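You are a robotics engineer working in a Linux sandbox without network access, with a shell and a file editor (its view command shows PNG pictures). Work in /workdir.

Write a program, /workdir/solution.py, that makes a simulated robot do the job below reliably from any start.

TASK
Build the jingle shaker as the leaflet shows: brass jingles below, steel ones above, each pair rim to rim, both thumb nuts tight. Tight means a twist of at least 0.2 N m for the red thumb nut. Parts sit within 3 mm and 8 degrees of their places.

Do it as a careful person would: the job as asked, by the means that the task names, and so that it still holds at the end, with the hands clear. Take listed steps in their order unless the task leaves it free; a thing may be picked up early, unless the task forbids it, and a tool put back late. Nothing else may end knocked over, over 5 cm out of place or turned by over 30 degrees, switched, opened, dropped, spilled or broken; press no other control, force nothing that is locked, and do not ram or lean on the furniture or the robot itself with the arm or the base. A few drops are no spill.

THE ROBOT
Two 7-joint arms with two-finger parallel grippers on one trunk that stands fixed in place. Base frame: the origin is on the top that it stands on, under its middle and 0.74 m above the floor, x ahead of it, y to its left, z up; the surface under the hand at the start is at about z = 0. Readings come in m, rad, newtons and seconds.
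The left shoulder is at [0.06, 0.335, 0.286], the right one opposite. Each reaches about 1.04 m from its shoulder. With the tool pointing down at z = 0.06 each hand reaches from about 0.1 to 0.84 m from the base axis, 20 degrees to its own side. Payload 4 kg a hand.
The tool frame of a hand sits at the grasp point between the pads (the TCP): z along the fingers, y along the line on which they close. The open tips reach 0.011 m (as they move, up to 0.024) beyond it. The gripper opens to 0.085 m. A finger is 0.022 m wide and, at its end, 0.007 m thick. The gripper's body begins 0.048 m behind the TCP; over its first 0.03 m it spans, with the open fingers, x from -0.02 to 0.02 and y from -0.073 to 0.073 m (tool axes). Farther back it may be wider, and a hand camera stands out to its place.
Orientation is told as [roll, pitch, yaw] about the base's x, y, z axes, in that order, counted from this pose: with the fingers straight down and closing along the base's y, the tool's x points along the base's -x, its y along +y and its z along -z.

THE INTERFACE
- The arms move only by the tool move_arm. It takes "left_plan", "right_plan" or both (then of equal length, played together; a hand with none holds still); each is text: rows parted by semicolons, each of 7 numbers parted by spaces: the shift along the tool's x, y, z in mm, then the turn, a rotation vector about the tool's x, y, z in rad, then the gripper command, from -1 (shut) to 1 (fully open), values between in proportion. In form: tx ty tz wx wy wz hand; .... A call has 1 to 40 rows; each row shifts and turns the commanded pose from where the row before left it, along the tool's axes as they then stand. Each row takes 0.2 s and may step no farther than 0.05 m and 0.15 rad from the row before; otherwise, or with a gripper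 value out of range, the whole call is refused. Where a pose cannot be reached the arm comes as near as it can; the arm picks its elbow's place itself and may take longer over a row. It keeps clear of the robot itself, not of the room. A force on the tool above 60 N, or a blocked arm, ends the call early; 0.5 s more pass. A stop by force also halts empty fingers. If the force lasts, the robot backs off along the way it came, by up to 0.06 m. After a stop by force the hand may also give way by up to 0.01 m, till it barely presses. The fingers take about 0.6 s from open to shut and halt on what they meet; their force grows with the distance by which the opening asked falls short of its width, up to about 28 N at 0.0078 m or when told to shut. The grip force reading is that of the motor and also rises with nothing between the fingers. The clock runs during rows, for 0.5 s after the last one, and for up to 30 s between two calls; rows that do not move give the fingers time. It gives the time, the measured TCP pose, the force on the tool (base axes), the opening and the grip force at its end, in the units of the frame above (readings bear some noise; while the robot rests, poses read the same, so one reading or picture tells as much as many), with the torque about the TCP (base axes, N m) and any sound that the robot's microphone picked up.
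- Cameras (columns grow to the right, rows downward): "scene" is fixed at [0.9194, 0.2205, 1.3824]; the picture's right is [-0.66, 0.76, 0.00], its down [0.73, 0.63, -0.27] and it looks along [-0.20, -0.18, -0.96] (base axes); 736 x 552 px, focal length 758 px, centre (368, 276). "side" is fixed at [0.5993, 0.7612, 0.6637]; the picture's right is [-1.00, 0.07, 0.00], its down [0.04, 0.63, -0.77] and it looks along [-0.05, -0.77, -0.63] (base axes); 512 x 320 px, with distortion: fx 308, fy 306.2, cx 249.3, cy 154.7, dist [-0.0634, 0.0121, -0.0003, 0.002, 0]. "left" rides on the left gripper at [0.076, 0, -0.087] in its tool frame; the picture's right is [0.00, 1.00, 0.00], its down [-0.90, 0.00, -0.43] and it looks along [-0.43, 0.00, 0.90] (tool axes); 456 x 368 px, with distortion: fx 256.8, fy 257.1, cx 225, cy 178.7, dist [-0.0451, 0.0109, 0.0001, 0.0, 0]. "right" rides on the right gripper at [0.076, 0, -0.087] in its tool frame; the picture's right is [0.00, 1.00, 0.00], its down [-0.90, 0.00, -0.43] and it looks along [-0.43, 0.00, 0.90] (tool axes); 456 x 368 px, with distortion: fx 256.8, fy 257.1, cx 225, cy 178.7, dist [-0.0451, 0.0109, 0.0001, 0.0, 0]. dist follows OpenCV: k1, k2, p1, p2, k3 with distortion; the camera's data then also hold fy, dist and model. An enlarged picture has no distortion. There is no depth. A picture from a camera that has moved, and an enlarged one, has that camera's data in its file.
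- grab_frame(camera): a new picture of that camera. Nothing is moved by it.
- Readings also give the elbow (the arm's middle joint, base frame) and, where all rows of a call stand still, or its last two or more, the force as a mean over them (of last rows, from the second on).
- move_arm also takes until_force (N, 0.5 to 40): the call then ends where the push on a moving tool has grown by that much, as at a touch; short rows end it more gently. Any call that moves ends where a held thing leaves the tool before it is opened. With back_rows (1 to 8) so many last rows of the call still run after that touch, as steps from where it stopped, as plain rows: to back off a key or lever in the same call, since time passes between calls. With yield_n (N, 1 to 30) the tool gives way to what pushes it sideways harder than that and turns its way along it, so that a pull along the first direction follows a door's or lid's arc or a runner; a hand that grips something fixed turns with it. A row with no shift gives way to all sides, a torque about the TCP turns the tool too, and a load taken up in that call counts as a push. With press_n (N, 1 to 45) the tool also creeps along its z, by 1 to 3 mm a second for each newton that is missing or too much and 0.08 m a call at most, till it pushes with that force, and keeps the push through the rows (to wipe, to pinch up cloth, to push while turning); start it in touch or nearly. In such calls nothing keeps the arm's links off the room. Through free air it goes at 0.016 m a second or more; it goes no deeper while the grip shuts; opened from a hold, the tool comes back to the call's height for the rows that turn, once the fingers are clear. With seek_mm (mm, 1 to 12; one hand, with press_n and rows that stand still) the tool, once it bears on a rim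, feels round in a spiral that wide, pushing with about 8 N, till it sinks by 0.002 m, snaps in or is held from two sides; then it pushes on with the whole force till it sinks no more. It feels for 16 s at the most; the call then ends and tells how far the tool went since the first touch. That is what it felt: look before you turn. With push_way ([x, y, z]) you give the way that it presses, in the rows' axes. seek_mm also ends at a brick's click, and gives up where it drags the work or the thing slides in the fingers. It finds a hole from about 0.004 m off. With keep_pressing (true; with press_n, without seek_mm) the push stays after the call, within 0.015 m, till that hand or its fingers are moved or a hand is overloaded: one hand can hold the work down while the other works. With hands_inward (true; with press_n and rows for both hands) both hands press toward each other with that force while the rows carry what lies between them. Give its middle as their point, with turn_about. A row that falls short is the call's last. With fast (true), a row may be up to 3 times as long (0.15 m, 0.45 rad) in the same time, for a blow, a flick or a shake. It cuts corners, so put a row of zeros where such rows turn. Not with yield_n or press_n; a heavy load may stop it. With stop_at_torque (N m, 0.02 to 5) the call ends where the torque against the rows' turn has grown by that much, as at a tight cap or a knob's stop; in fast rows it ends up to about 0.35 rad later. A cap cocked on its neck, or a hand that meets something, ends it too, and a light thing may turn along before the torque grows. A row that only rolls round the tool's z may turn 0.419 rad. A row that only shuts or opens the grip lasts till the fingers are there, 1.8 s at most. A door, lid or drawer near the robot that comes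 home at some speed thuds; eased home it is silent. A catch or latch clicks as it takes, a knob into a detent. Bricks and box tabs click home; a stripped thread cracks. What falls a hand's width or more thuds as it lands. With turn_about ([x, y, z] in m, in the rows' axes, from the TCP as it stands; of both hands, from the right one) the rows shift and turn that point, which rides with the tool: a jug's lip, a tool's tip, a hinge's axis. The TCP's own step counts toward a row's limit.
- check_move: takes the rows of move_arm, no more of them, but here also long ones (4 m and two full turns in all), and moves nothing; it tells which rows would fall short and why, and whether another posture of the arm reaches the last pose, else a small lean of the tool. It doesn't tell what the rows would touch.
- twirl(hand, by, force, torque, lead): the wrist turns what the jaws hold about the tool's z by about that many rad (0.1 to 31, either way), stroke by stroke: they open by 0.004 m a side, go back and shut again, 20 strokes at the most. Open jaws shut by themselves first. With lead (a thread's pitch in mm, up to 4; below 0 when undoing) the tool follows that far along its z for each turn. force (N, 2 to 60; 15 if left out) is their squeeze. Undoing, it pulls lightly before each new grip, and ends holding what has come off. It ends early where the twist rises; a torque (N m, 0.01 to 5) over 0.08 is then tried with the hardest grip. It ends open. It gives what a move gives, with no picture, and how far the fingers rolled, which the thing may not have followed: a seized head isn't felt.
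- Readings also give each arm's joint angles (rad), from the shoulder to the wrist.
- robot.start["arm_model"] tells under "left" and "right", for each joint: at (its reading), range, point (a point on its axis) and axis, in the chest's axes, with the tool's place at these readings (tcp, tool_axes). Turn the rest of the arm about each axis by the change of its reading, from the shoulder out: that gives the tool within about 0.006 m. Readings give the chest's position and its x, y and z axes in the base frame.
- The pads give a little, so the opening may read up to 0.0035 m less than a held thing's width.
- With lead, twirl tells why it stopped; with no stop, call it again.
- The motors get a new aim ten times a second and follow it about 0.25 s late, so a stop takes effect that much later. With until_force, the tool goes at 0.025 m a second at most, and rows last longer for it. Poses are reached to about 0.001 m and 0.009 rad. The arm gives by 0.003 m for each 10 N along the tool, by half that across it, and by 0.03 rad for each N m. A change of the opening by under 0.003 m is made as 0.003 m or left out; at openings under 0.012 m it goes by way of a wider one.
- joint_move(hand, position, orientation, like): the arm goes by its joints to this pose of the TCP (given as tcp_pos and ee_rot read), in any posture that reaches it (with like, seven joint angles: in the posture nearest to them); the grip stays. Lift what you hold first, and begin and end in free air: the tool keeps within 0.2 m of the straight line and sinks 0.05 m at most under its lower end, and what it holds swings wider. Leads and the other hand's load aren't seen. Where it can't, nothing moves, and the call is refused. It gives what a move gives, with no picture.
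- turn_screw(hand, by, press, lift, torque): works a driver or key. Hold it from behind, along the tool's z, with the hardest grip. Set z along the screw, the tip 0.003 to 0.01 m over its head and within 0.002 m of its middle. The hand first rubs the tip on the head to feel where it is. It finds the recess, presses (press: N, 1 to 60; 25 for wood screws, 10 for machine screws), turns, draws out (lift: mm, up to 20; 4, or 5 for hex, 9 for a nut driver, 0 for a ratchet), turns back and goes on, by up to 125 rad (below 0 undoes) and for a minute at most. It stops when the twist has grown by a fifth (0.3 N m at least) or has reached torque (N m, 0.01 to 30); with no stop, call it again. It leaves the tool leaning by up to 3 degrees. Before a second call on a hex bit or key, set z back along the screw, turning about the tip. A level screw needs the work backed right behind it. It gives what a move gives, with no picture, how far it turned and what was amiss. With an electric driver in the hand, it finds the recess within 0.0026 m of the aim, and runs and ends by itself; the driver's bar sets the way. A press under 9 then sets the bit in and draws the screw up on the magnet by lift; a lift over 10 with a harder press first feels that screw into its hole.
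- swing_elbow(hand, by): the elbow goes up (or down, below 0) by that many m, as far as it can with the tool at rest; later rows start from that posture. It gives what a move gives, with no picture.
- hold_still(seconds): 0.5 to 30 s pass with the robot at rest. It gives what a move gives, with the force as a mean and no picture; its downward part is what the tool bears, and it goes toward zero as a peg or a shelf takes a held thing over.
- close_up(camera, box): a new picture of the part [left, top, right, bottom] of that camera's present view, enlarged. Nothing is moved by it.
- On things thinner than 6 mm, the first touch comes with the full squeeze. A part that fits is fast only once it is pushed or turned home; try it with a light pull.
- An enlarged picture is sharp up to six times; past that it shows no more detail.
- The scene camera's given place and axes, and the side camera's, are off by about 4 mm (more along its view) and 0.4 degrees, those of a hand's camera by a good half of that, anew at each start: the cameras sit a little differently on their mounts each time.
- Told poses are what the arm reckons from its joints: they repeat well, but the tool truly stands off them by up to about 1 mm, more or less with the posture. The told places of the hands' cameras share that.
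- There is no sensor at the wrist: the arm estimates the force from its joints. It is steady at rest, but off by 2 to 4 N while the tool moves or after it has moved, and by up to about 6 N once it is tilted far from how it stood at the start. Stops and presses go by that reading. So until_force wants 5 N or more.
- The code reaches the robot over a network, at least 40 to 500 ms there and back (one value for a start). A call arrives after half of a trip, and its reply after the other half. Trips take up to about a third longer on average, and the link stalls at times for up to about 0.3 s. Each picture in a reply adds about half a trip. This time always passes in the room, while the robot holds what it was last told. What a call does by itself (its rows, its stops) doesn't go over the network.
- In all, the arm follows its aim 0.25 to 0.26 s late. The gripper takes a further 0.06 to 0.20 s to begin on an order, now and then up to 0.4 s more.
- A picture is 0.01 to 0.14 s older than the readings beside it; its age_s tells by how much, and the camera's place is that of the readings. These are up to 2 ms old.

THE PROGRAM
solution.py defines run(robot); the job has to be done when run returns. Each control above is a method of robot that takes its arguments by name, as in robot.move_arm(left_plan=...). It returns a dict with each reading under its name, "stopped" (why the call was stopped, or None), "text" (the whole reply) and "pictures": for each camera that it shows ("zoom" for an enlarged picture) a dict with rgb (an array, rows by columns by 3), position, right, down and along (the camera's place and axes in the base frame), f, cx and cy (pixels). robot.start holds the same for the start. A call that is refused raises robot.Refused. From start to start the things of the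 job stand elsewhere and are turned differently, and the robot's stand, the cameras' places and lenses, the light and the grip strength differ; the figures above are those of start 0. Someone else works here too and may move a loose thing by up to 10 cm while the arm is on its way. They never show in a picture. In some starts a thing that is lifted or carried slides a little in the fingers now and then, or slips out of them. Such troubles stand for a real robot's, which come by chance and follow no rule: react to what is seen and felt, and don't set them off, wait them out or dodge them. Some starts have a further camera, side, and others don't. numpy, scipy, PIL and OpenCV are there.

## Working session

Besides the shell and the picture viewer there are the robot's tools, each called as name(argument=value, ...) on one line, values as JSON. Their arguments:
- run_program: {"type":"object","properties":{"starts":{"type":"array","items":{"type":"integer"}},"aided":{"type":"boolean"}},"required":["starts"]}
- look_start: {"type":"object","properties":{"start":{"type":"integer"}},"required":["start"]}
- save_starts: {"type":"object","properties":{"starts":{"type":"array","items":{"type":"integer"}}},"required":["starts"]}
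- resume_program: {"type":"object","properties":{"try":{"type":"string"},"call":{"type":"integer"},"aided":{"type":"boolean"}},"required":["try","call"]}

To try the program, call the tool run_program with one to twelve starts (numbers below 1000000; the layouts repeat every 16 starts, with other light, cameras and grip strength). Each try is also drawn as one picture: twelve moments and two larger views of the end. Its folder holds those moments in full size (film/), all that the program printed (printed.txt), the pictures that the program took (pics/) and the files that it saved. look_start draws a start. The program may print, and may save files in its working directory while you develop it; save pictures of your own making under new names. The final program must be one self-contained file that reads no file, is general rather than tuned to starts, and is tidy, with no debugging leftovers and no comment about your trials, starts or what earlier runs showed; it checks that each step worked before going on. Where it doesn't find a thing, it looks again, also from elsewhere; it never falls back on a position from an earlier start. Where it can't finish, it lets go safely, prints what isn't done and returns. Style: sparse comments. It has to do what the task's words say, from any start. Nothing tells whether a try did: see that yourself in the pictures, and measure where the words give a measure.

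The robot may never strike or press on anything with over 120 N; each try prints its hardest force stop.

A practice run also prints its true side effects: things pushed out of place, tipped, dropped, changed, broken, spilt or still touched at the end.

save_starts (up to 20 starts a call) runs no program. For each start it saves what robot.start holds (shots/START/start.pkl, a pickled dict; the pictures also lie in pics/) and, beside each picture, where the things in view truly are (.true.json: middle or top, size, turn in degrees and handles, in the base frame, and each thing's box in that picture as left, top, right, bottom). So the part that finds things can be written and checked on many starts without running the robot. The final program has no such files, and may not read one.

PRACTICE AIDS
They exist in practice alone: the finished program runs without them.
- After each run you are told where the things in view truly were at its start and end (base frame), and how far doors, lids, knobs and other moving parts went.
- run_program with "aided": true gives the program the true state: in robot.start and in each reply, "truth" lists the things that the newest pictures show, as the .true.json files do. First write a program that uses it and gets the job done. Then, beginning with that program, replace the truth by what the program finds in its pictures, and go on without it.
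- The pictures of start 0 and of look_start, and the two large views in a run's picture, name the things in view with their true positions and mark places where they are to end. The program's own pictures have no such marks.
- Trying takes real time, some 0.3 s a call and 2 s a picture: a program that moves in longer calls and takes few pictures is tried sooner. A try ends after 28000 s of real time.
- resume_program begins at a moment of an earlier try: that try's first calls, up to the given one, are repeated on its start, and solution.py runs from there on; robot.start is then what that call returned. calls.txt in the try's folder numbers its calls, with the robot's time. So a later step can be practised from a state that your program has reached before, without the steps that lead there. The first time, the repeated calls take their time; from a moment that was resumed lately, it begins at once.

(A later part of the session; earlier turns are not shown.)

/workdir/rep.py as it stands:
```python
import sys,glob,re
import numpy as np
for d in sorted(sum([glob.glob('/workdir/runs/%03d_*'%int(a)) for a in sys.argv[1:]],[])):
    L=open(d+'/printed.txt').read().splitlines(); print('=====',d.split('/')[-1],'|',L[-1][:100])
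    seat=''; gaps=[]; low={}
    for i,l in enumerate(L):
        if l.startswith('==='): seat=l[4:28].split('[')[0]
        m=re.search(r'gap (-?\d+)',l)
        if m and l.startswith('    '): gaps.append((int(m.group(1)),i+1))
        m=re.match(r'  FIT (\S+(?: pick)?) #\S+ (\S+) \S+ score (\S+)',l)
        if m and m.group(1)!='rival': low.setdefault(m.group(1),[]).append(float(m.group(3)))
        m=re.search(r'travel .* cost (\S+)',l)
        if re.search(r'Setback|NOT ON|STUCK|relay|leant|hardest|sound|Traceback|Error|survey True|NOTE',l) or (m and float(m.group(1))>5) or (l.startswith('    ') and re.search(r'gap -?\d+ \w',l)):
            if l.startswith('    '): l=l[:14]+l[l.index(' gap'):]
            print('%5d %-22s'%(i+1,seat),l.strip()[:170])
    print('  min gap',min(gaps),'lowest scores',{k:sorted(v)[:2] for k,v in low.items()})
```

```bash
cd /workdir && cp -r src src_v3 && wc -l src/* && python rep.py 21 2>&1 | head -200
```

```text
   81 src/a_base.py
  156 src/b_view.py
  216 src/c_shapes.py
  169 src/d_arm.py
   90 src/e_locate.py
  125 src/f_survey.py
  113 src/g_plan.py
  198 src/h_bench.py
  530 src/i_job.py
   28 src/z_log.py
 1706 total
===== 021_start0 | Not done. Parts not put on: brass cup, brass cup, brass cup, brass dome, brass dome, brass dome, bla
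   88                        r 141.6 [  gap 122 stopped in row 7 (right hand): the held thing left the tool; the commanded pose is now the
  104                        r 165.3 [  gap 108 stopped in row 6 (right hand): the held thing left the tool; the commanded pose is now the
  143                        r 224.3 [  gap 103 stopped in row 3 (right hand): the held thing left the tool; the commanded pose is now the
  144                        Setback stopped in row 3 (right hand): the held thing left the tool; the commanded pose is now the measured one
  160                        r 249.1 [  gap 126 stopped in row 5 (right hand): the held thing left the tool; the commanded pose is now the
  168                        r 259.4 [  gap 126 stopped in row 6 (right hand): the held thing left the tool; the commanded pose is now the
  176                        r 271.8 [  gap 109 stopped in row 6 (right hand): the held thing left the tool; the commanded pose is now the
  210                        r 319.9 [  gap 107 stopped in row 5 (right hand): the held thing left the tool; the commanded pose is now the
  276                        r 415.5 [  gap 103 stopped in row 3 (right hand): the held thing left the tool; the commanded pose is now the
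  277                        Setback stopped in row 3 (right hand): the held thing left the tool; the commanded pose is now the measured one
  284                        r 427.5 [  gap 126 stopped in row 6 (right hand): the held thing left the tool; the commanded pose is now the
  291                        r 438.1 [  gap 105 stopped in row 3 (right hand): the held thing left the tool; the commanded pose is now the
  292                        Setback stopped in row 3 (right hand): the held thing left the tool; the commanded pose is now the measured one
  299                        r 449.4 [  gap 114 stopped in row 6 (right hand): the held thing left the tool; the commanded pose is now the
  316                        r 474.2 [  gap 106 stopped in row 4 (right hand): the held thing left the tool; the commanded pose is now the
  324                        r 485.4 [  gap 123 stopped in row 6 (right hand): the held thing left the tool; the commanded pose is now the
  341                        r 510.6 [  gap 116 stopped in row 4 (right hand): the held thing left the tool; the commanded pose is now the
  349                        r 521.6 [  gap 110 stopped in row 6 (right hand): the held thing left the tool; the commanded pose is now the
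  383                        r 571.7 [  gap 128 stopped in row 5 (right hand): the held thing left the tool; the commanded pose is now the
  399                        r 594.0 [  gap 111 stopped in row 4 (right hand): the held thing left the tool; the commanded pose is now the
  431                        r 639.9 [  gap 106 stopped in row 3 (right hand): the held thing left the tool; the commanded pose is now the
  432                        Setback stopped in row 3 (right hand): the held thing left the tool; the commanded pose is now the measured one
  448                        r 663.3 [  gap 107 stopped in row 6 (right hand): the held thing left the tool; the commanded pose is now the
  456                        r 675.2 [  gap 131 stopped in row 1 (right hand): the held thing left the tool; the commanded pose is now the
  522                        r 772.4 [  gap 129 stopped in row 6 (right hand): the held thing left the tool; the commanded pose is now the
  537                        r 794.6 [  gap 116 stopped in row 1 (right hand): the held thing left the tool; the commanded pose is now the
  538                        Setback stopped in row 1 (right hand): the held thing left the tool; the commanded pose is now the measured one
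  545                        r 806.3 [  gap 107 stopped in row 10 (right hand): the held thing left the tool; the commanded pose is now th
  552                        r 816.4 [  gap 105 stopped in row 3 (right hand): the held thing left the tool; the commanded pose is now the
  553                        Setback stopped in row 3 (right hand): the held thing left the tool; the commanded pose is now the measured one
  567                        r 836.8 [  gap 110 stopped in row 3 (right hand): the held thing left the tool; the commanded pose is now the
  568                        Setback stopped in row 3 (right hand): the held thing left the tool; the commanded pose is now the measured one
  575                        r 848.2 [  gap 129 stopped in row 4 (right hand): the held thing left the tool; the commanded pose is now the
  582                        r 857.9 [  gap 130 stopped in row 3 (right hand): the held thing left the tool; the commanded pose is now the
  583                        Setback stopped in row 3 (right hand): the held thing left the tool; the commanded pose is now the measured one
  589                        r 867.9 [  gap 116 stopped in row 3 (right hand): the held thing left the tool; the commanded pose is now the
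  590                        Setback stopped in row 3 (right hand): the held thing left the tool; the commanded pose is now the measured one
  597                        r 878.7 [  gap 117 stopped in row 6 (right hand): the held thing left the tool; the commanded pose is now the
  612                        r 899.8 [  gap 108 stopped in row 3 (right hand): the held thing left the tool; the commanded pose is now the
  613                        Setback stopped in row 3 (right hand): the held thing left the tool; the commanded pose is now the measured one
  636                        r 934.7 [  gap 112 stopped in row 2 (right hand): the held thing left the tool; the commanded pose is now the
  637                        Setback stopped in row 2 (right hand): the held thing left the tool; the commanded pose is now the measured one
  644                        r 945.0 [  gap 125 stopped in row 6 (right hand): the held thing left the tool; the commanded pose is now the
  652                        r 957.1 [  gap 125 stopped in row 7 (right hand): the held thing left the tool; the commanded pose is now the
  676                        r 993.8 [  gap 113 stopped in row 5 (right hand): the held thing left the tool; the commanded pose is now the
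  683                        r 1003.7 [ gap 125 stopped in row 3 (right hand): the held thing left the tool; the commanded pose is now the
  684                        Setback stopped in row 3 (right hand): the held thing left the tool; the commanded pose is now the measured one
  691                        r 1013.7 [ gap 118 stopped in row 4 (right hand): the held thing left the tool; the commanded pose is now the
  698                        r 1023.8 [ gap 107 stopped in row 3 (right hand): the held thing left the tool; the commanded pose is now the
  699                        Setback stopped in row 3 (right hand): the held thing left the tool; the commanded pose is now the measured one
  715                        r 1048.1 [ gap 131 stopped in row 5 (right hand): the held thing left the tool; the commanded pose is now the
  731                        r 1072.5 [ gap 132 stopped in row 6 (right hand): the held thing left the tool; the commanded pose is now the
  738                        r 1083.0 [ gap 130 stopped in row 3 (right hand): the held thing left the tool; the commanded pose is now the
  739                        Setback stopped in row 3 (right hand): the held thing left the tool; the commanded pose is now the measured one
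  745                        r 1093.7 [ gap 114 stopped in row 3 (right hand): the held thing left the tool; the commanded pose is now the
  746                        Setback stopped in row 3 (right hand): the held thing left the tool; the commanded pose is now the measured one
  753                        r 1104.1 [ gap 113 stopped in row 6 (right hand): the held thing left the tool; the commanded pose is now the
  760                        r 1113.8 [ gap 112 stopped in row 3 (right hand): the held thing left the tool; the commanded pose is now the
  761                        Setback stopped in row 3 (right hand): the held thing left the tool; the commanded pose is now the measured one
  768                        r 1128.1 [ gap 95 stopped in row 6 (right hand): the held thing left the tool; the commanded pose is now the
  800                        r 1176.8 [ gap 103 stopped in row 3 (right hand): the held thing left the tool; the commanded pose is now the
  801                        Setback stopped in row 3 (right hand): the held thing left the tool; the commanded pose is now the measured one
  816                        r 1199.0 [ gap 103 stopped in row 3 (right hand): the held thing left the tool; the commanded pose is now the
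  831                        r 1219.5 [ gap 101 stopped in row 1 (right hand): the force on the tool passed its limit at 60 N (the reading
  847                        r 1243.7 [ gap 95 stopped in row 3 (right hand): the held thing left the tool; the commanded pose is now the
  848                        Setback stopped in row 3 (right hand): the held thing left the tool; the commanded pose is now the measured one
  855                        r 1255.4 [ gap 100 stopped in row 5 (right hand): the held thing left the tool; the commanded pose is now the
  863                        r 1267.5 [ gap 99 stopped in row 7 (right hand): the held thing left the tool; the commanded pose is now the
  min gap (74, 31) lowest scores {'sight_frame': [0.75, 0.79], 'inspect': [0.83], 'before pick': [0.76], 'hold': [0.84]}
===== 021_start1 | Not done. Parts not put on: brass cup, brass cup, brass cup, brass dome, brass dome, brass dome, bla
    5                        travel left [0.47 0.42 0.39] cost 5.5 6
    9                        travel right [ 0.47 -0.42  0.39] cost 5.8 6
   72                        r 138.4 [  gap 88 stopped in row 3 (right hand): the held thing left the tool; the commanded pose is now the
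   73                        Setback stopped in row 3 (right hand): the held thing left the tool; the commanded pose is now the measured one
  106                        r 199.1 [  gap 54 stopped in row 7 (right hand): the held thing left the tool; the commanded pose is now the
  122                        r 227.0 [  gap 82 stopped in row 3 (right hand): the held thing left the tool; the commanded pose is now the
  146                        r 269.2 [  gap 81 stopped in row 1 (right hand): the held thing left the tool; the commanded pose is now the
  186                        r 340.8 [  gap 76 stopped in row 6 (right hand): the held thing left the tool; the commanded pose is now the
  193                        r 353.4 [  gap 81 stopped in row 2 (right hand): the held thing left the tool; the commanded pose is now the
  194                        Setback stopped in row 2 (right hand): the held thing left the tool; the commanded pose is now the measured one
  208                        r 379.7 [  gap 53 stopped in row 1 (right hand): the held thing left the tool; the commanded pose is now the
  209                        Setback stopped in row 1 (right hand): the held thing left the tool; the commanded pose is now the measured one
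  232                        r 421.3 [  gap 82 stopped in row 5 (right hand): the held thing left the tool; the commanded pose is now the
  240                        r 436.1 [  gap 73 stopped in row 5 (right hand): the held thing left the tool; the commanded pose is now the
  256                        r 464.5 [  gap 51 stopped in row 6 (right hand): the held thing left the tool; the commanded pose is now the
  290                        r 525.1 [  gap 80 stopped in row 1 (right hand): the held thing left the tool; the commanded pose is now the
  306                        r 554.3 [  gap 76 stopped in row 7 (right hand): the held thing left the tool; the commanded pose is now the
  323                        r 585.2 [  gap 78 stopped in row 7 (right hand): the held thing left the tool; the commanded pose is now the
  363                        r 656.9 [  gap 81 stopped in row 6 (right hand): the held thing left the tool; the commanded pose is now the
  378                        r 682.6 [  gap 81 stopped in row 2 (right hand): the held thing left the tool; the commanded pose is now the
  379                        Setback stopped in row 2 (right hand): the held thing left the tool; the commanded pose is now the measured one
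  385                        r 695.6 [  gap 82 stopped in row 3 (right hand): the held thing left the tool; the commanded pose is now the
  386                        Setback stopped in row 3 (right hand): the held thing left the tool; the commanded pose is now the measured one
  418                        r 753.3 [  gap 86 stopped in row 7 (right hand): the held thing left the tool; the commanded pose is now the
  434                        r 780.9 [  gap 84 stopped in row 6 (right hand): the held thing left the tool; the commanded pose is now the
  510                        r 918.4 [  gap 96 stopped in row 7 (right hand): the held thing left the tool; the commanded pose is now the
  543                        r 977.0 [  gap 88 stopped in row 5 (right hand): the held thing left the tool; the commanded pose is now the
  550                        r 990.1 [  gap 87 stopped in row 3 (right hand): the held thing left the tool; the commanded pose is now the
  551                        Setback stopped in row 3 (right hand): the held thing left the tool; the commanded pose is now the measured one
  558                        r 1003.6 [ gap 84 stopped in row 6 (right hand): the held thing left the tool; the commanded pose is now the
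  566                        r 1017.0 [ gap 87 stopped in row 6 (right hand): the held thing left the tool; the commanded pose is now the
  574                        r 1032.0 [ gap 101 stopped in row 5 (right hand): the held thing left the tool; the commanded pose is now the
  599                        r 1077.8 [ gap 101 stopped in row 7 (right hand): the held thing left the tool; the commanded pose is now the
  623                        r 1120.7 [ gap 97 stopped in row 7 (right hand): the held thing left the tool; the commanded pose is now the
  655                        r 1176.3 [ gap 91 stopped in row 5 (right hand): the held thing left the tool; the commanded pose is now the
  670                        r 1203.0 [ gap 97 stopped in row 3 (right hand): the held thing left the tool; the commanded pose is now the
  671                        Setback stopped in row 3 (right hand): the held thing left the tool; the commanded pose is now the measured one
  677                        r 1215.5 [ gap 100 stopped in row 3 (right hand): the held thing left the tool; the commanded pose is now the
  678                        Setback stopped in row 3 (right hand): the held thing left the tool; the commanded pose is now the measured one
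  701                        r 1259.8 [ gap 86 stopped in row 3 (right hand): the held thing left the tool; the commanded pose is now the
  702                        Setback stopped in row 3 (right hand): the held thing left the tool; the commanded pose is now the measured one
  732                        r 1315.4 [ gap 85 stopped in row 3 (right hand): the held thing left the tool; the commanded pose is now the
  733                        Setback stopped in row 3 (right hand): the held thing left the tool; the commanded pose is now the measured one
  749                        r 1344.8 [ gap 94 stopped in row 1 (right hand): the held thing left the tool; the commanded pose is now the
  757                        r 1359.0 [ gap 101 stopped in row 6 (right hand): the held thing left the tool; the commanded pose is now the
  765                        r 1373.1 [ gap 101 stopped in row 6 (right hand): the held thing left the tool; the commanded pose is now the
  773                        r 1386.5 [ gap 86 stopped in row 2 (right hand): the held thing left the tool; the commanded pose is now the
  788                        r 1413.5 [ gap 100 stopped in row 3 (right hand): the held thing left the tool; the commanded pose is now the
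  789                        Setback stopped in row 3 (right hand): the held thing left the tool; the commanded pose is now the measured one
  830                        r 1489.9 [ gap 87 stopped in row 6 (right hand): the held thing left the tool; the commanded pose is now the
  838                        r 1503.7 [ gap 97 stopped in row 5 (right hand): the held thing left the tool; the commanded pose is now the
  870                        r 1561.8 [ gap 85 stopped in row 5 (right hand): the held thing left the tool; the commanded pose is now the
  min gap (47, 86) lowest scores {'sight_frame': [0.73, 0.75], 'inspect': [0.82], 'before pick': [0.76], 'hold': [0.79]}
===== 021_start10 | Not done. Parts not put on: green rail, red nut, red nut. Nuts not tight: 2.
  594 SEAT 17 green rail     travel right [0.1822 0.3141 0.0841] cost 116.0 6
  596 SEAT 17 green rail     Setback: the right arm did not get where it was sent
  610 SEAT 17 green rail     travel right [0.182  0.3141 0.0842] cost 44.2 6
  621 SEAT 17 green rail     travel right [0.553  0.0667 0.1757] cost 28.9 6
  623 SEAT 17 green rail     Setback: the right arm did not get where it was sent
  625 SEAT 17 green rail     Setback: the right arm did not get where it was sent
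  627 SEAT 17 green rail     Setback: the right arm did not get where it was sent
  629 SEAT 17 green rail     Setback: the right arm did not get where it was sent
  631 SEAT 17 green rail     Setback: the right arm did not get where it was sent
  633 SEAT 17 green rail     Setback: the right arm did not get where it was sent
  min gap (21, 616) lowest scores {'sight_frame': [0.75, 0.76], 'inspect': [0.85, 0.86], 'before pick': [0.8, 0.84], 'hold': [0.76, 0.78], 'post': [0.76, 0.78], 'seat': [0.68, 0.73]}
===== 021_start13 | The shaker is built and both nuts are tight.
    7                        travel right [ 0.47 -0.42  0.39] cost 5.7 6
  276 SEAT 7 black spacer    Setback: the spacer is not where it was
  578 SEAT 16 black spacer   l 717.0 [  gap 84 stopped in row 20 (left hand): the held thing left the tool; the commanded pose is now the {'heard': 'thud'}
  579 SEAT 16 black spacer   Setback: stopped in row 20 (left hand): the held thing left the tool; the commanded pose is now the measured one
  627 SEAT 16 black spacer   NOT ON True 0.0002 0.004
  639 SEAT 16 black spacer   NOT ON False 0.0022 0.0066
  669 SEAT 17 green rail     l 828.2 [0 gap 99 stopped in row 4 (left hand): the held thing left the tool; the commanded pose is now the
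  670 SEAT 17 green rail     Setback: stopped in row 4 (left hand): the held thing left the tool; the commanded pose is now the measured one
  702 SEAT 17 green rail     NOT ON True 0.0004 0.0411
  838 TIGHTEN t 976.9        r 1116.3 [ gap 75 stopped in row 3 (right hand): the torque grew by the amount asked; the commanded pose is
  840 TIGHTEN t 976.9        r 1119.8 [ gap 73 stopped in row 3 (right hand): the torque grew by the amount asked; the commanded pose is
  841 TIGHTEN t 976.9        NOTE proofs 1 0.0059
  859 TIGHTEN t 976.9        r 1155.0 [ gap 74 stopped in row 2 (right hand): the torque grew by the amount asked; the commanded pose is
  860 TIGHTEN t 976.9        NOTE proofs 2 0.0002
  923 TIGHTEN t 1161.1       r 1299.5 [ gap 39 stopped in row 7 (right hand): the torque grew by the amount asked; the commanded pose is
  925 TIGHTEN t 1161.1       r 1303.3 [ gap 59 stopped in row 3 (right hand): the torque grew by the amount asked; the commanded pose is
  926 TIGHTEN t 1161.1       NOTE proofs 1 0.0061
  938 TIGHTEN t 1161.1       r 1319.7 [ gap 55 stopped in row 4 (right hand): the torque grew by the amount asked; the commanded pose is
  940 TIGHTEN t 1161.1       r 1323.3 [ gap 61 stopped in row 4 (right hand): the torque grew by the amount asked; the commanded pose is
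  941 TIGHTEN t 1161.1       NOTE proofs 2 0.0004
  min gap (32, 913) lowest scores {'sight_frame': [0.64, 0.71], 'inspect': [0.0, 0.21], 'before pick': [0.02, 0.72], 'hold': [0.72, 0.74], 'post': [0.74, 0.77], 'seat': [0.66, 0.67], 'nut': [0.88, 0.91]}
===== 021_start14 | The shaker is built and both nuts are tight.
  261 SEAT 6 black spacer    NOT ON True 0.001 0.0212
  571 SEAT 16 black spacer   relay 2.5104 9.4907 left [0.01  0.    0.018] 1.5716 [ 0.601  -0.0387  0.01  ] [-0.5    0.866  0.   ]
  597 SEAT 16 black spacer   relay 9.6502 0.03 right [-0.0052  0.      0.0095] 2.5916 [ 0.45  -0.075  0.026] [-0.  0.  1.]
  642 SEAT 16 black spacer   NOT ON True 0.0004 0.0025
  803 TIGHTEN t 941.4        l 1076.7 [ gap 108 stopped in row 7 (left hand): the torque grew by the amount asked; the commanded pose is n
  805 TIGHTEN t 941.4        l 1080.5 [ gap 99 stopped in row 3 (left hand): the torque grew by the amount asked; the commanded pose is n
  806 TIGHTEN t 941.4        NOTE proofs 1 0.0063
  816 TIGHTEN t 941.4        l 1092.6 [ gap 99 stopped in row 3 (left hand): the torque grew by the amount asked; the commanded pose is n
  818 TIGHTEN t 941.4        l 1095.6 [ gap 98 stopped in row 3 (left hand): the torque grew by the amount asked; the commanded pose is n
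  819 TIGHTEN t 941.4        NOTE proofs 2 0.0
  884 TIGHTEN t 1102.1       r 1238.8 [ gap 63 stopped in row 3 (right hand): the torque grew by the amount asked; the commanded pose is
  886 TIGHTEN t 1102.1       r 1241.9 [ gap 61 stopped in row 3 (right hand): the torque grew by the amount asked; the commanded pose is
  887 TIGHTEN t 1102.1       NOTE proofs 1 0.0056
  897 TIGHTEN t 1102.1       r 1254.1 [ gap 62 stopped in row 3 (right hand): the torque grew by the amount asked; the commanded pose is
  899 TIGHTEN t 1102.1       r 1257.2 [ gap 62 stopped in row 3 (right hand): the torque grew by the amount asked; the commanded pose is
  900 TIGHTEN t 1102.1       NOTE proofs 2 0.0
  min gap (34, 229) lowest scores {'sight_frame': [0.71, 0.72], 'inspect': [0.79, 0.8], 'before pick': [0.76, 0.76], 'hold': [0.73, 0.75], 'post': [0.74, 0.76], 'seat': [0.68, 0.72], 'nut': [0.9, 0.9]}
===== 021_start15 | The shaker is built and both nuts are tight.
    7                        travel right [ 0.47 -0.42  0.39] cost 6.8 6
  247 SEAT 6 black spacer    Setback: the spacer is not where it was
  745 TIGHTEN t 839.5        l 965.6 [  gap 87 stopped in row 4 (left hand): the torque grew by the amount asked; the commanded pose is n
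  747 TIGHTEN t 839.5        l 968.5 [  gap 87 stopped in row 2 (left hand): the torque grew by the amount asked; the commanded pose is n
  748 TIGHTEN t 839.5        NOTE proofs 1 0.0058
  760 TIGHTEN t 839.5        l 984.6 [  gap 84 stopped in row 3 (left hand): the torque grew by the amount asked; the commanded pose is n
  762 TIGHTEN t 839.5        l 987.6 [  gap 84 stopped in row 4 (left hand): the torque grew by the amount asked; the commanded pose is n
  763 TIGHTEN t 839.5        NOTE proofs 2 0.0
  828 TIGHTEN t 993.6        r 1136.0 [ gap 61 stopped in row 3 (right hand): the torque grew by the amount asked; the commanded pose is
  830 TIGHTEN t 993.6        r 1139.2 [ gap 55 stopped in row 3 (right hand): the torque grew by the amount asked; the commanded pose is
  831 TIGHTEN t 993.6        NOTE proofs 1 0.0057
  841 TIGHTEN t 993.6        r 1150.9 [ gap 56 stopped in row 3 (right hand): the torque grew by the amount asked; the commanded pose is
  843 TIGHTEN t 993.6        r 1154.1 [ gap 56 stopped in row 3 (right hand): the torque grew by the amount asked; the commanded pose is
  844 TIGHTEN t 993.6        NOTE proofs 2 0.0002
  min gap (28, 804) lowest scores {'sight_frame': [0.6, 0.6], 'inspect': [0.72, 0.78], 'before pick': [0.34, 0.76], 'hold': [0.75, 0.75], 'post': [0.74, 0.75], 'seat': [0.7, 0.71], 'nut': [0.87, 0.9]}
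===== 021_start18 | The shaker is built and both nuts are tight.
  550 SEAT 15 black spacer   NOT ON False 0.0033 0.028
  572 SEAT 16 black spacer   relay 2.346 7.6814 left [0.01  0.    0.018] 1.5716 [ 0.5685 -0.0813  0.01  ] [-0.5   -0.866  0.   ]
  598 SEAT 16 black spacer   relay 5.3959 0.5076 left [0.0084 0.     0.0126] 2.1416 [ 0.6475 -0.09    0.026 ] [ 0. -0.  1.]
  677 SEAT 17 green rail     l 1066.1 [ gap 120 stopped in row 36 (left hand): the force on the tool changed by as much as was asked; the
  679 SEAT 17 green rail     NOT ON stopped in row 36 (left hand): the force on the tool changed by as much as was asked; the commanded pose now lies on the row's line, as far along as the tool got 0
  690 SEAT 17 green rail     l 1088.5 [ gap 121 stopped in row 36 (left hand): the force on the tool changed by as much as was asked; the
  692 SEAT 17 green rail     NOT ON stopped in row 36 (left hand): the force on the tool changed by as much as was asked; the commanded pose now lies on the row's line, as far along as the tool got 0
```

```bash
cd /workdir && cat src/a_base.py src/d_arm.py src/g_plan.py
```

```text
"""Builds the jingle shaker: finds each part by camera, threads it on its post and tightens the nuts."""

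import contextlib
import copy
import functools
import itertools
from dataclasses import dataclass

import cv2
import numpy as np
from scipy import ndimage
from scipy.spatial.distance import cdist
from scipy.spatial.transform import Rotation

EYE3 = np.eye(3)
X, Y, UP = EYE3
FLAT = np.array([1.0, 1.0, 0.0])
DOWN = np.diag([-1.0, 1.0, -1.0])


class Setback(Exception):
    """A step did not work and may be tried again."""


def unit(v):
    v = np.asarray(v, float)
    return v / (np.linalg.norm(v, axis=-1, keepdims=True) + 1e-12)


def size(v):
    return float(np.linalg.norm(v))


def dot(a, b):
    return (a * b).sum(-1)


def over(value, limit, scale):
    """A penalty that grows as a value passes its limit."""
    return (np.maximum(value - limit, 0) / scale) ** 2


def turn(v):
    return Rotation.from_rotvec(v).as_matrix()


def rotvec(R):
    return Rotation.from_matrix(R).as_rotvec()


def swing(a, b):
    """The shortest rotation vector that takes direction a to b."""
    axis = np.cross(a, b)
    return unit(axis) * np.arctan2(size(axis), a @ b)


def heading(a):
    return np.array([np.cos(a), np.sin(a), 0.0])


def bearing(v):
    return float(np.arctan2(v[1], v[0]))


def wrap(a):
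    return (a + np.pi) % (2 * np.pi) - np.pi


def tool(yaw, pitch=0.0):
    """A hand's axes; a positive pitch raises its camera."""
    return turn(UP * yaw) @ turn(Y * pitch) @ DOWN


def yaw_and_lean(R):
    lean = swing(-UP, R[:, 2])
    return bearing(-turn(-lean) @ R[:, 0]), lean


def tip_reach(width):
    """How far the fingertips stand beyond the TCP."""
    return float(np.sqrt(0.0572 ** 2 - (width / 2 - 0.0053) ** 2) - 0.033)
class Arm:
    UPPER, FORE, WRIST = 0.4208, 0.3143, 0.3095

    def __init__(self, robot, name):
        self.robot, self.name = robot, name
        self.side = 1.0 if name == "left" else -1.0
        self.shoulder = np.array([0.06, 0.335 * self.side, 0.286])
        self.mount, self.lens, self.held, self.hazards = np.zeros(6), None, None, np.zeros((0, 3))
        self.read(robot.start)
        self.opening = self.width
        self.rebase()

    def read(self, reply):
        self.p = np.array(reply[self.name + "_tcp_pos"], float)
        self.R = Rotation.from_euler("xyz", reply[self.name + "_ee_rot"]).as_matrix() @ DOWN
        self.force = np.array(reply[self.name + "_contact_force"], float)
        self.torque = np.array(reply[self.name + "_wrist_torque"], float)
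        self.joints = np.array(reply[self.name + "_joint angles"], float)
        self.elbow = np.array(reply[self.name + "_elbow"], float)
        self.width = float(reply[self.name + "_width"])
        self.squeeze = float(reply[self.name + "_grip_force"])
        self.stopped = reply.get("stopped")

    def rebase(self):
        """The robot's commanded pose is never told, so it is tracked here from the last known one."""
        self.aim_p, self.aim_R, self.samples = self.p.copy(), self.R.copy(), 1

    def posture(self, p, R):
        """For poses with the elbow upright: the wrist's distance, the elbow, and the last three joints' turn."""
        reach = p - self.WRIST * R[..., 2] - self.shoulder
        d = np.linalg.norm(reach, axis=-1, keepdims=True)
        hinge = unit(np.cross(UP, reach))
        along = (self.UPPER ** 2 - self.FORE ** 2 + d * d) / (2 * d)
        elbow = (along * reach + np.sqrt(np.maximum(self.UPPER ** 2 - along ** 2, 0)) * np.cross(reach, hinge)) / d
        forearm = unit(reach - elbow)
        axis = np.cross(forearm, R[..., 2])
        twist = np.arctan2(dot(forearm, np.cross(hinge, axis)), dot(hinge, axis))
        bend = np.arccos(np.clip(dot(forearm, R[..., 2]), -1, 1))
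        roll = np.arctan2(dot(R[..., 2], np.cross(axis, R[..., 1])), -dot(axis, R[..., 1]))
        return d[..., 0], self.shoulder + elbow, twist, bend, roll

    def roll(self, p, R):
        return float(self.posture(p, R)[4])

    def strain(self, p, R):
        """How awkward poses are for the arm, and how near they bring its links to a hazard."""
        d, elbow, twist, bend, roll = self.posture(p, R)
        t = np.linspace(0, 1, 12).reshape(-1, *[1] * elbow.ndim)
        links = np.concatenate([elbow + t * (end - elbow) for end in (self.shoulder, p - self.WRIST * R[..., 2])])
        gap = cdist(links.reshape(-1, 3), self.hazards).min(1, initial=1.0).reshape(links.shape[:-1]).min(0) - 0.048
        lean = dot(elbow - self.shoulder, unit((p - self.WRIST * R[..., 2] - self.shoulder) * FLAT)) / self.UPPER
        return (over(-gap, -0.04, 0.01) + over(-gap, -0.015, 0.001) + over(d, 0.67, 0.03) + over(d, 0.715, 0.003)
                + over(-d, -0.36, 0.06) + over(-d, -0.27, 0.005) + over(-lean, -0.16, 0.07)
                + over(np.abs(roll), 1.2, 0.6) + over(np.abs(roll), 2.1, 0.1) + over(np.abs(twist), 1.3, 0.25)
                + over(bend, 1.85, 0.05) + over(-bend, -0.4, 0.1))

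    def spheres(self, p=None, R=None):
        """Spheres round the arm as it stands, or as it would stand at a pose."""
        p, R, elbow = (self.p, self.R, self.elbow) if p is None else (p, R, self.posture(p, R)[1])
        joints = [self.shoulder * FLAT, self.shoulder, elbow, p - self.WRIST * R[:, 2], p - 0.03 * R[:, 2]]
        links = np.vstack([line(a, b, 10)[0] for a, b in zip(joints, joints[1:])])
        camera = p + np.array([[0.08, 0, -0.105], [0.05, 0, -0.165]]) @ R.T
        return np.vstack([balls(links, 0.055), balls(camera, 0.045)])

    def clearance(self):
        """The gap between the arm's links, as they stand, and the hazards."""
        return cdist(self.spheres()[10:30, :3], self.hazards).min(initial=1.0) - 0.048

    def outline(self):
        """Clouds of points whose hulls cover the arm, for the picture of another camera."""
        cube = lattice(-np.ones(3), np.ones(3))
        return self.fingers(0.008, None) + [ball[:3] + 0.9 * ball[3] * cube for ball in self.spheres()[:36]]

    def fingers(self, margin=0.0004, boxes=9):
        return [self.p + lattice(lo - margin, hi + margin, (3, 3, 3)) @ self.R.T
                for lo, hi in hand_boxes(self.width)[:boxes]]

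    def photo(self, point=None, radius=0.0):
        """A picture from the hand, enlarged to a radius round a point if one is given."""
        if point is None or self.lens is None:
            reply = self.robot.grab_frame(camera=self.name)
            view = View(reply["pictures"][self.name], self.mount)
            self.lens = view, self.p.copy(), self.R.copy()
        if point is not None:
            lens, p, R = self.lens
            lens.remount(self.mount)
            there, full = p + R @ ((point - self.p) @ self.R), np.array([lens.w, lens.h])
            half = full / 2 * np.clip(2 * radius * lens.scale(there) / lens.h, 1 / 6, 1)
            middle = np.clip(lens.px(there), half, full - half)
            box = [int(round(v)) for v in np.r_[middle - half, middle + half]]
            view = View(self.robot.close_up(camera=self.name, box=box)["pictures"]["zoom"], self.mount)
        LOG.view(self, view)  # dev
        return view.without(self.fingers())

    def path(self, start, end, step, angle=0.14):
        """Poses from start to end, rolling the way that keeps the last joint off its ends."""
        (p0, R0), (p1, R1) = start, end
        (yaw0, lean0), (yaw1, lean1) = yaw_and_lean(R0), yaw_and_lean(R1)
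        roll0, joint = self.roll(p0, R0), -self.side * self.joints[6]
        if size(p0 - self.aim_p) < 1e-9 and abs(roll0) > 2.0:
            roll0 = joint + wrap(roll0 - joint)
        sweep = wrap(yaw1 - yaw0)
        if size(p1 - p0) > 0.02 or abs(sweep) > 0.3:
            sweep += 2 * np.pi * round((self.roll(p1, R1) - roll0 - sweep) / (2 * np.pi))
        n = int(max(1, np.ceil(size(p1 - p0) / step), np.ceil((abs(sweep) + size(lean1 - lean0)) / angle)))
        return [(p0 + t * (p1 - p0), turn(lean0 + t * (lean1 - lean0)) @ tool(yaw0 + t * sweep))
                for t in np.arange(1, n + 1) / n]

    def rolled(self, by, step=0.41):
        """Poses that wait for the fingers and then roll the hand about its own axis."""
        return [(self.aim_p, self.aim_R @ turn(UP * a)) for a in np.linspace(0, by, int(abs(by) / step) + 2)]

    def rows(self, poses):
        p0, R0, out = self.aim_p, self.aim_R, []
        grip = np.clip(self.opening / 0.0425 - 1, -1, 1)
        for p, R in poses:
            out.append("%.3f %.3f %.3f %.6f %.6f %.6f %.4f" % (*(1000 * R0.T @ (p - p0)), *rotvec(R0.T @ R), grip))
            p0, R0 = p, R
        return {self.name + "_plan": ";".join(out)}

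    def play(self, poses, touch=False, **options):
        """Runs the poses as rows; without `touch`, anything that stops the arm is a setback."""
        for k in range(0, len(poses), 40):
            reply, before = self.robot.move_arm(**self.rows(poses[k:k + 40]), **options), self.aim_p
            self.read(reply)
            self.aim_p, self.aim_R = poses[k:k + 40][-1]
            miss, twist = self.p - self.aim_p, rotvec(self.R @ self.aim_R.T)
            astray = size(miss) > (0.015 if touch else 0.006) or size(twist) > 0.05
            LOG.move(self, reply, miss, twist)  # dev
            if self.stopped or astray or "commanded pose" in reply["text"] or "out of reach" in reply["text"]:
                self.rebase()
                if touch and self.stopped and "left the tool" not in self.stopped:
                    return
                raise Setback(self.stopped or "the %s arm did not get where it was sent" % self.name)
            if self.held and self.width < grip_width(self.held) - 0.005:
                raise Setback("the %s slipped out" % self.held.kind)
            if not touch and size(self.aim_p - before) > 0.001:
                self.samples += 1
                self.aim_p = self.aim_p + max(0.25, 1 / self.samples) * miss
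                self.aim_R = turn(max(0.15, 1 / self.samples) * twist) @ self.aim_R

    def go(self, p, R=None, step=0.04, rest=0, **options):
        end = np.array(p, float), self.aim_R if R is None else R
        self.play(self.path((self.aim_p, self.aim_R), end, step) + [end] * rest, **options)

    def settle(self, p, R, step=0.02):
        for _ in range(3):
            self.go(p, R, step, rest=1)
            if size((self.p - p) * [1, 1, 0.4]) < 0.0007:
                return

    def jaws(self, opening):
        self.opening = opening
        self.play([(self.aim_p, self.aim_R)] * 3, touch=True)

    def raise_elbow(self):
        """Brings an elbow that has drifted aside back upright, where the planning expects it."""
        if size(self.elbow - self.posture(self.p, self.R)[1]) > 0.09:
            with contextlib.suppress(self.robot.Refused):
                LOG.say("  elbow", size(self.elbow - self.posture(self.p, self.R)[1]), self.p)  # dev
                self.read(self.robot.swing_elbow(hand=self.name, by=0.2))
                LOG.say("  elbow", size(self.elbow - self.posture(self.p, self.R)[1]), self.p)  # dev

    def unwind(self):
        """Goes by the joints to a plain posture, high over the table."""
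        with contextlib.suppress(self.robot.Refused):
            self.read(self.robot.joint_move(hand=self.name, position=[0.47, 0.32 * self.side, 0.41],
                                            orientation=[0.0, 0.0, 3.1], like=[0.0, 0.25, 0.0, 1.4, 0.0, 1.5, 0.0]))
            self.rebase()
SAFE = 0.117
HOPELESS = 40.0
CAMERA = np.array([0.075, 0.0, -0.087])


def crowding(p, R, boxes, obstacles, margin=0.004):
    """A penalty for hand poses that come within a margin of obstacle spheres."""
    lo, hi = p.min(0) - 0.42, p.max(0) + 0.42
    obstacles = obstacles[((obstacles[:, :3] > lo) & (obstacles[:, :3] < hi)).all(1)].astype(np.float32)
    local = (obstacles[None, :, :3] - p[:, None].astype(np.float32)) @ R.astype(np.float32)
    gap = np.full(local.shape[:2], 1.0, np.float32)
    for lo, hi in boxes.astype(np.float32):
        out = np.abs(local - (lo + hi) / 2) - (hi - lo) / 2
        x, y, z = np.moveaxis(out, -1, 0)
        outside = np.sqrt(np.maximum(x, 0) ** 2 + np.maximum(y, 0) ** 2 + np.maximum(z, 0) ** 2)
        gap = np.minimum(gap, outside + np.minimum(np.maximum(np.maximum(x, y), z), 0))
    return 4 * over(obstacles[:, 3] - gap, -margin, margin).max(1, initial=0.0)


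def gap_between(a, b):
    return float((np.linalg.norm(a[:, None, :3] - b[:, :3], axis=-1) - a[:, 3:] - b[:, 3]).min())


def lowest(R, boxes):
    """How far the lowest corner of the boxes lies under the TCP."""
    return -(np.vstack([lattice(lo, hi) for lo, hi in boxes]) @ R[..., 2, :].T).min(0)


def envelope(width, held=None):
    if held is None:
        return hand_boxes(width)
    hull = held.hull()
    return np.vstack([hand_boxes(width), [[hull.min(0), hull.max(0)]]])


def grip_width(part):
    return 2 * part.shape.half[1]


def holding(part, pitch, offset=0.0):
    """The part in tool axes when it is gripped with the hand pitched against it."""
    R, pad = tool(0.0, pitch).T, min(part.shape.grip, 0.006)
    if lies_flat(part):
        return part.placed(np.array([-0.0105 * np.sign(pitch), 0.0, tip_reach(0.045) - 0.0006]), R)
    depth = part.shape.grip - pad + 0.004 * (abs(pitch) > (0.4 if part.kind == "spacer" else 2.0))
    return part.placed((tip_reach(grip_width(part)) - pad) * UP + R @ [offset, 0.0, depth], R)


def alike(part):
    """Poses in which a part would look and lie the same."""
    if part.kind in ("rail", "handle"):
        return [part, part.placed(R=part.R @ turn(np.pi * UP))]
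    ends = [part]
    if part.kind == "spacer" and part.tilt > 1.0:
        ends.append(part.placed(part.world(-0.026 * UP), part.R @ turn(np.pi * X)))
    poses = []
    for end in ends:
        axis = end.R[:, 2]
        y = unit(np.cross(UP, axis)) if end.tilt > 0.1 else unit(np.cross(axis, end.R[:, 0]))
        R = np.column_stack([np.cross(y, axis), y, axis])
        poses += [end.placed(R=R @ turn(UP * a)) for a in np.arange(24) * np.pi / 12]
    return poses


def other_way_up(part):
    """A cup is a dome seen from below."""
    if part.kind == "nut":
        return part
    return Body("cup" if part.kind == "dome" else "dome", part.world(-0.0006 * UP), part.R @ turn(np.pi * X), part.colour)


def hand_pose(part, hold):
    R = part.R @ hold.R.T
    return part.p - R @ hold.p, R


def floor_under(part):
    return max([0.0] + [z for z in (TRAY_TOP, part.perch) if z < part.hull()[:, 2].min() + 0.0035])


def lies_flat(part):
    """Whether this is a dome whose rim is so low that only the pads' corners can catch it."""
    return part.kind == "dome" and part.tilt < 0.08 and part.p[2] - floor_under(part) < 0.003


def rank(arm, poses, hold, opening, obstacles, floor, taking=False, steady=0.1):
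    """Cost and hand pose for the best of a part's poses; the hand is raised to keep its fingers off the floor."""
    p, R = (np.array(each) for each in zip(*(hand_pose(pose, hold) for pose in poses)))
    boxes = hand_boxes(opening)
    lift = np.maximum(floor + 0.0015 + lowest(R, hand_boxes(grip_width(hold))[:8]) - p[:, 2], 0)
    p = p + lift[:, None] * UP
    above = p + UP * np.maximum(SAFE + lowest(R, envelope(opening, hold)) - p[:, 2], 0.02)[:, None]
    cost = (np.maximum(arm.strain(p, R), arm.strain(above, R))
            + crowding(p + (0.001 if taking else 0.004) * UP, R, boxes, obstacles)
            + taking * over(lift, 0, 0.003) + over(lowest(R, boxes[8:]) - p[:, 2], -0.02, 0.003)
            + over(np.abs(R[:, 2, 1]), 0.05, 0.3) + 0.1 * np.abs(arm.posture(p, R)[4]))
    k = np.argmin(cost + steady * Rotation.from_matrix(R @ arm.aim_R.T).magnitude())
    return float(cost[k]), p[k], R[k]


def vantage(arm, target, distance, obstacles, roll=None):
    """A pose from which the hand's camera sees a target, a little aslant."""
    poses, cost = [], []
    for yaw, pitch, aside in itertools.product(np.arange(16) * np.pi / 8, (0.0, 0.15, 0.4, -0.2), (0.0, 0.3)):
        R = tool(yaw, pitch)
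        p = target - R @ (CAMERA + distance * np.array([-np.sin(0.445 - aside), 0.0, np.cos(0.445 - aside)]))
        poses.append((np.r_[p[:2], max(p[2], SAFE + 0.03)], R))
        cost.append(2 * abs(pitch) + aside + over(-abs(0.445 - aside - pitch), -0.25, 0.1))
    p, R = (np.array(each) for each in zip(*poses))
    rolls = arm.posture(p, R)[4]
    cost = np.array(cost) + arm.strain(p, R) + crowding(p, R, envelope(arm.opening, arm.held), obstacles, 0.02)
    cost += 0.3 * np.abs(rolls) if roll is None else 4 * (rolls - roll) ** 2
    return float(cost.min()), *poses[cost.argmin()]
```

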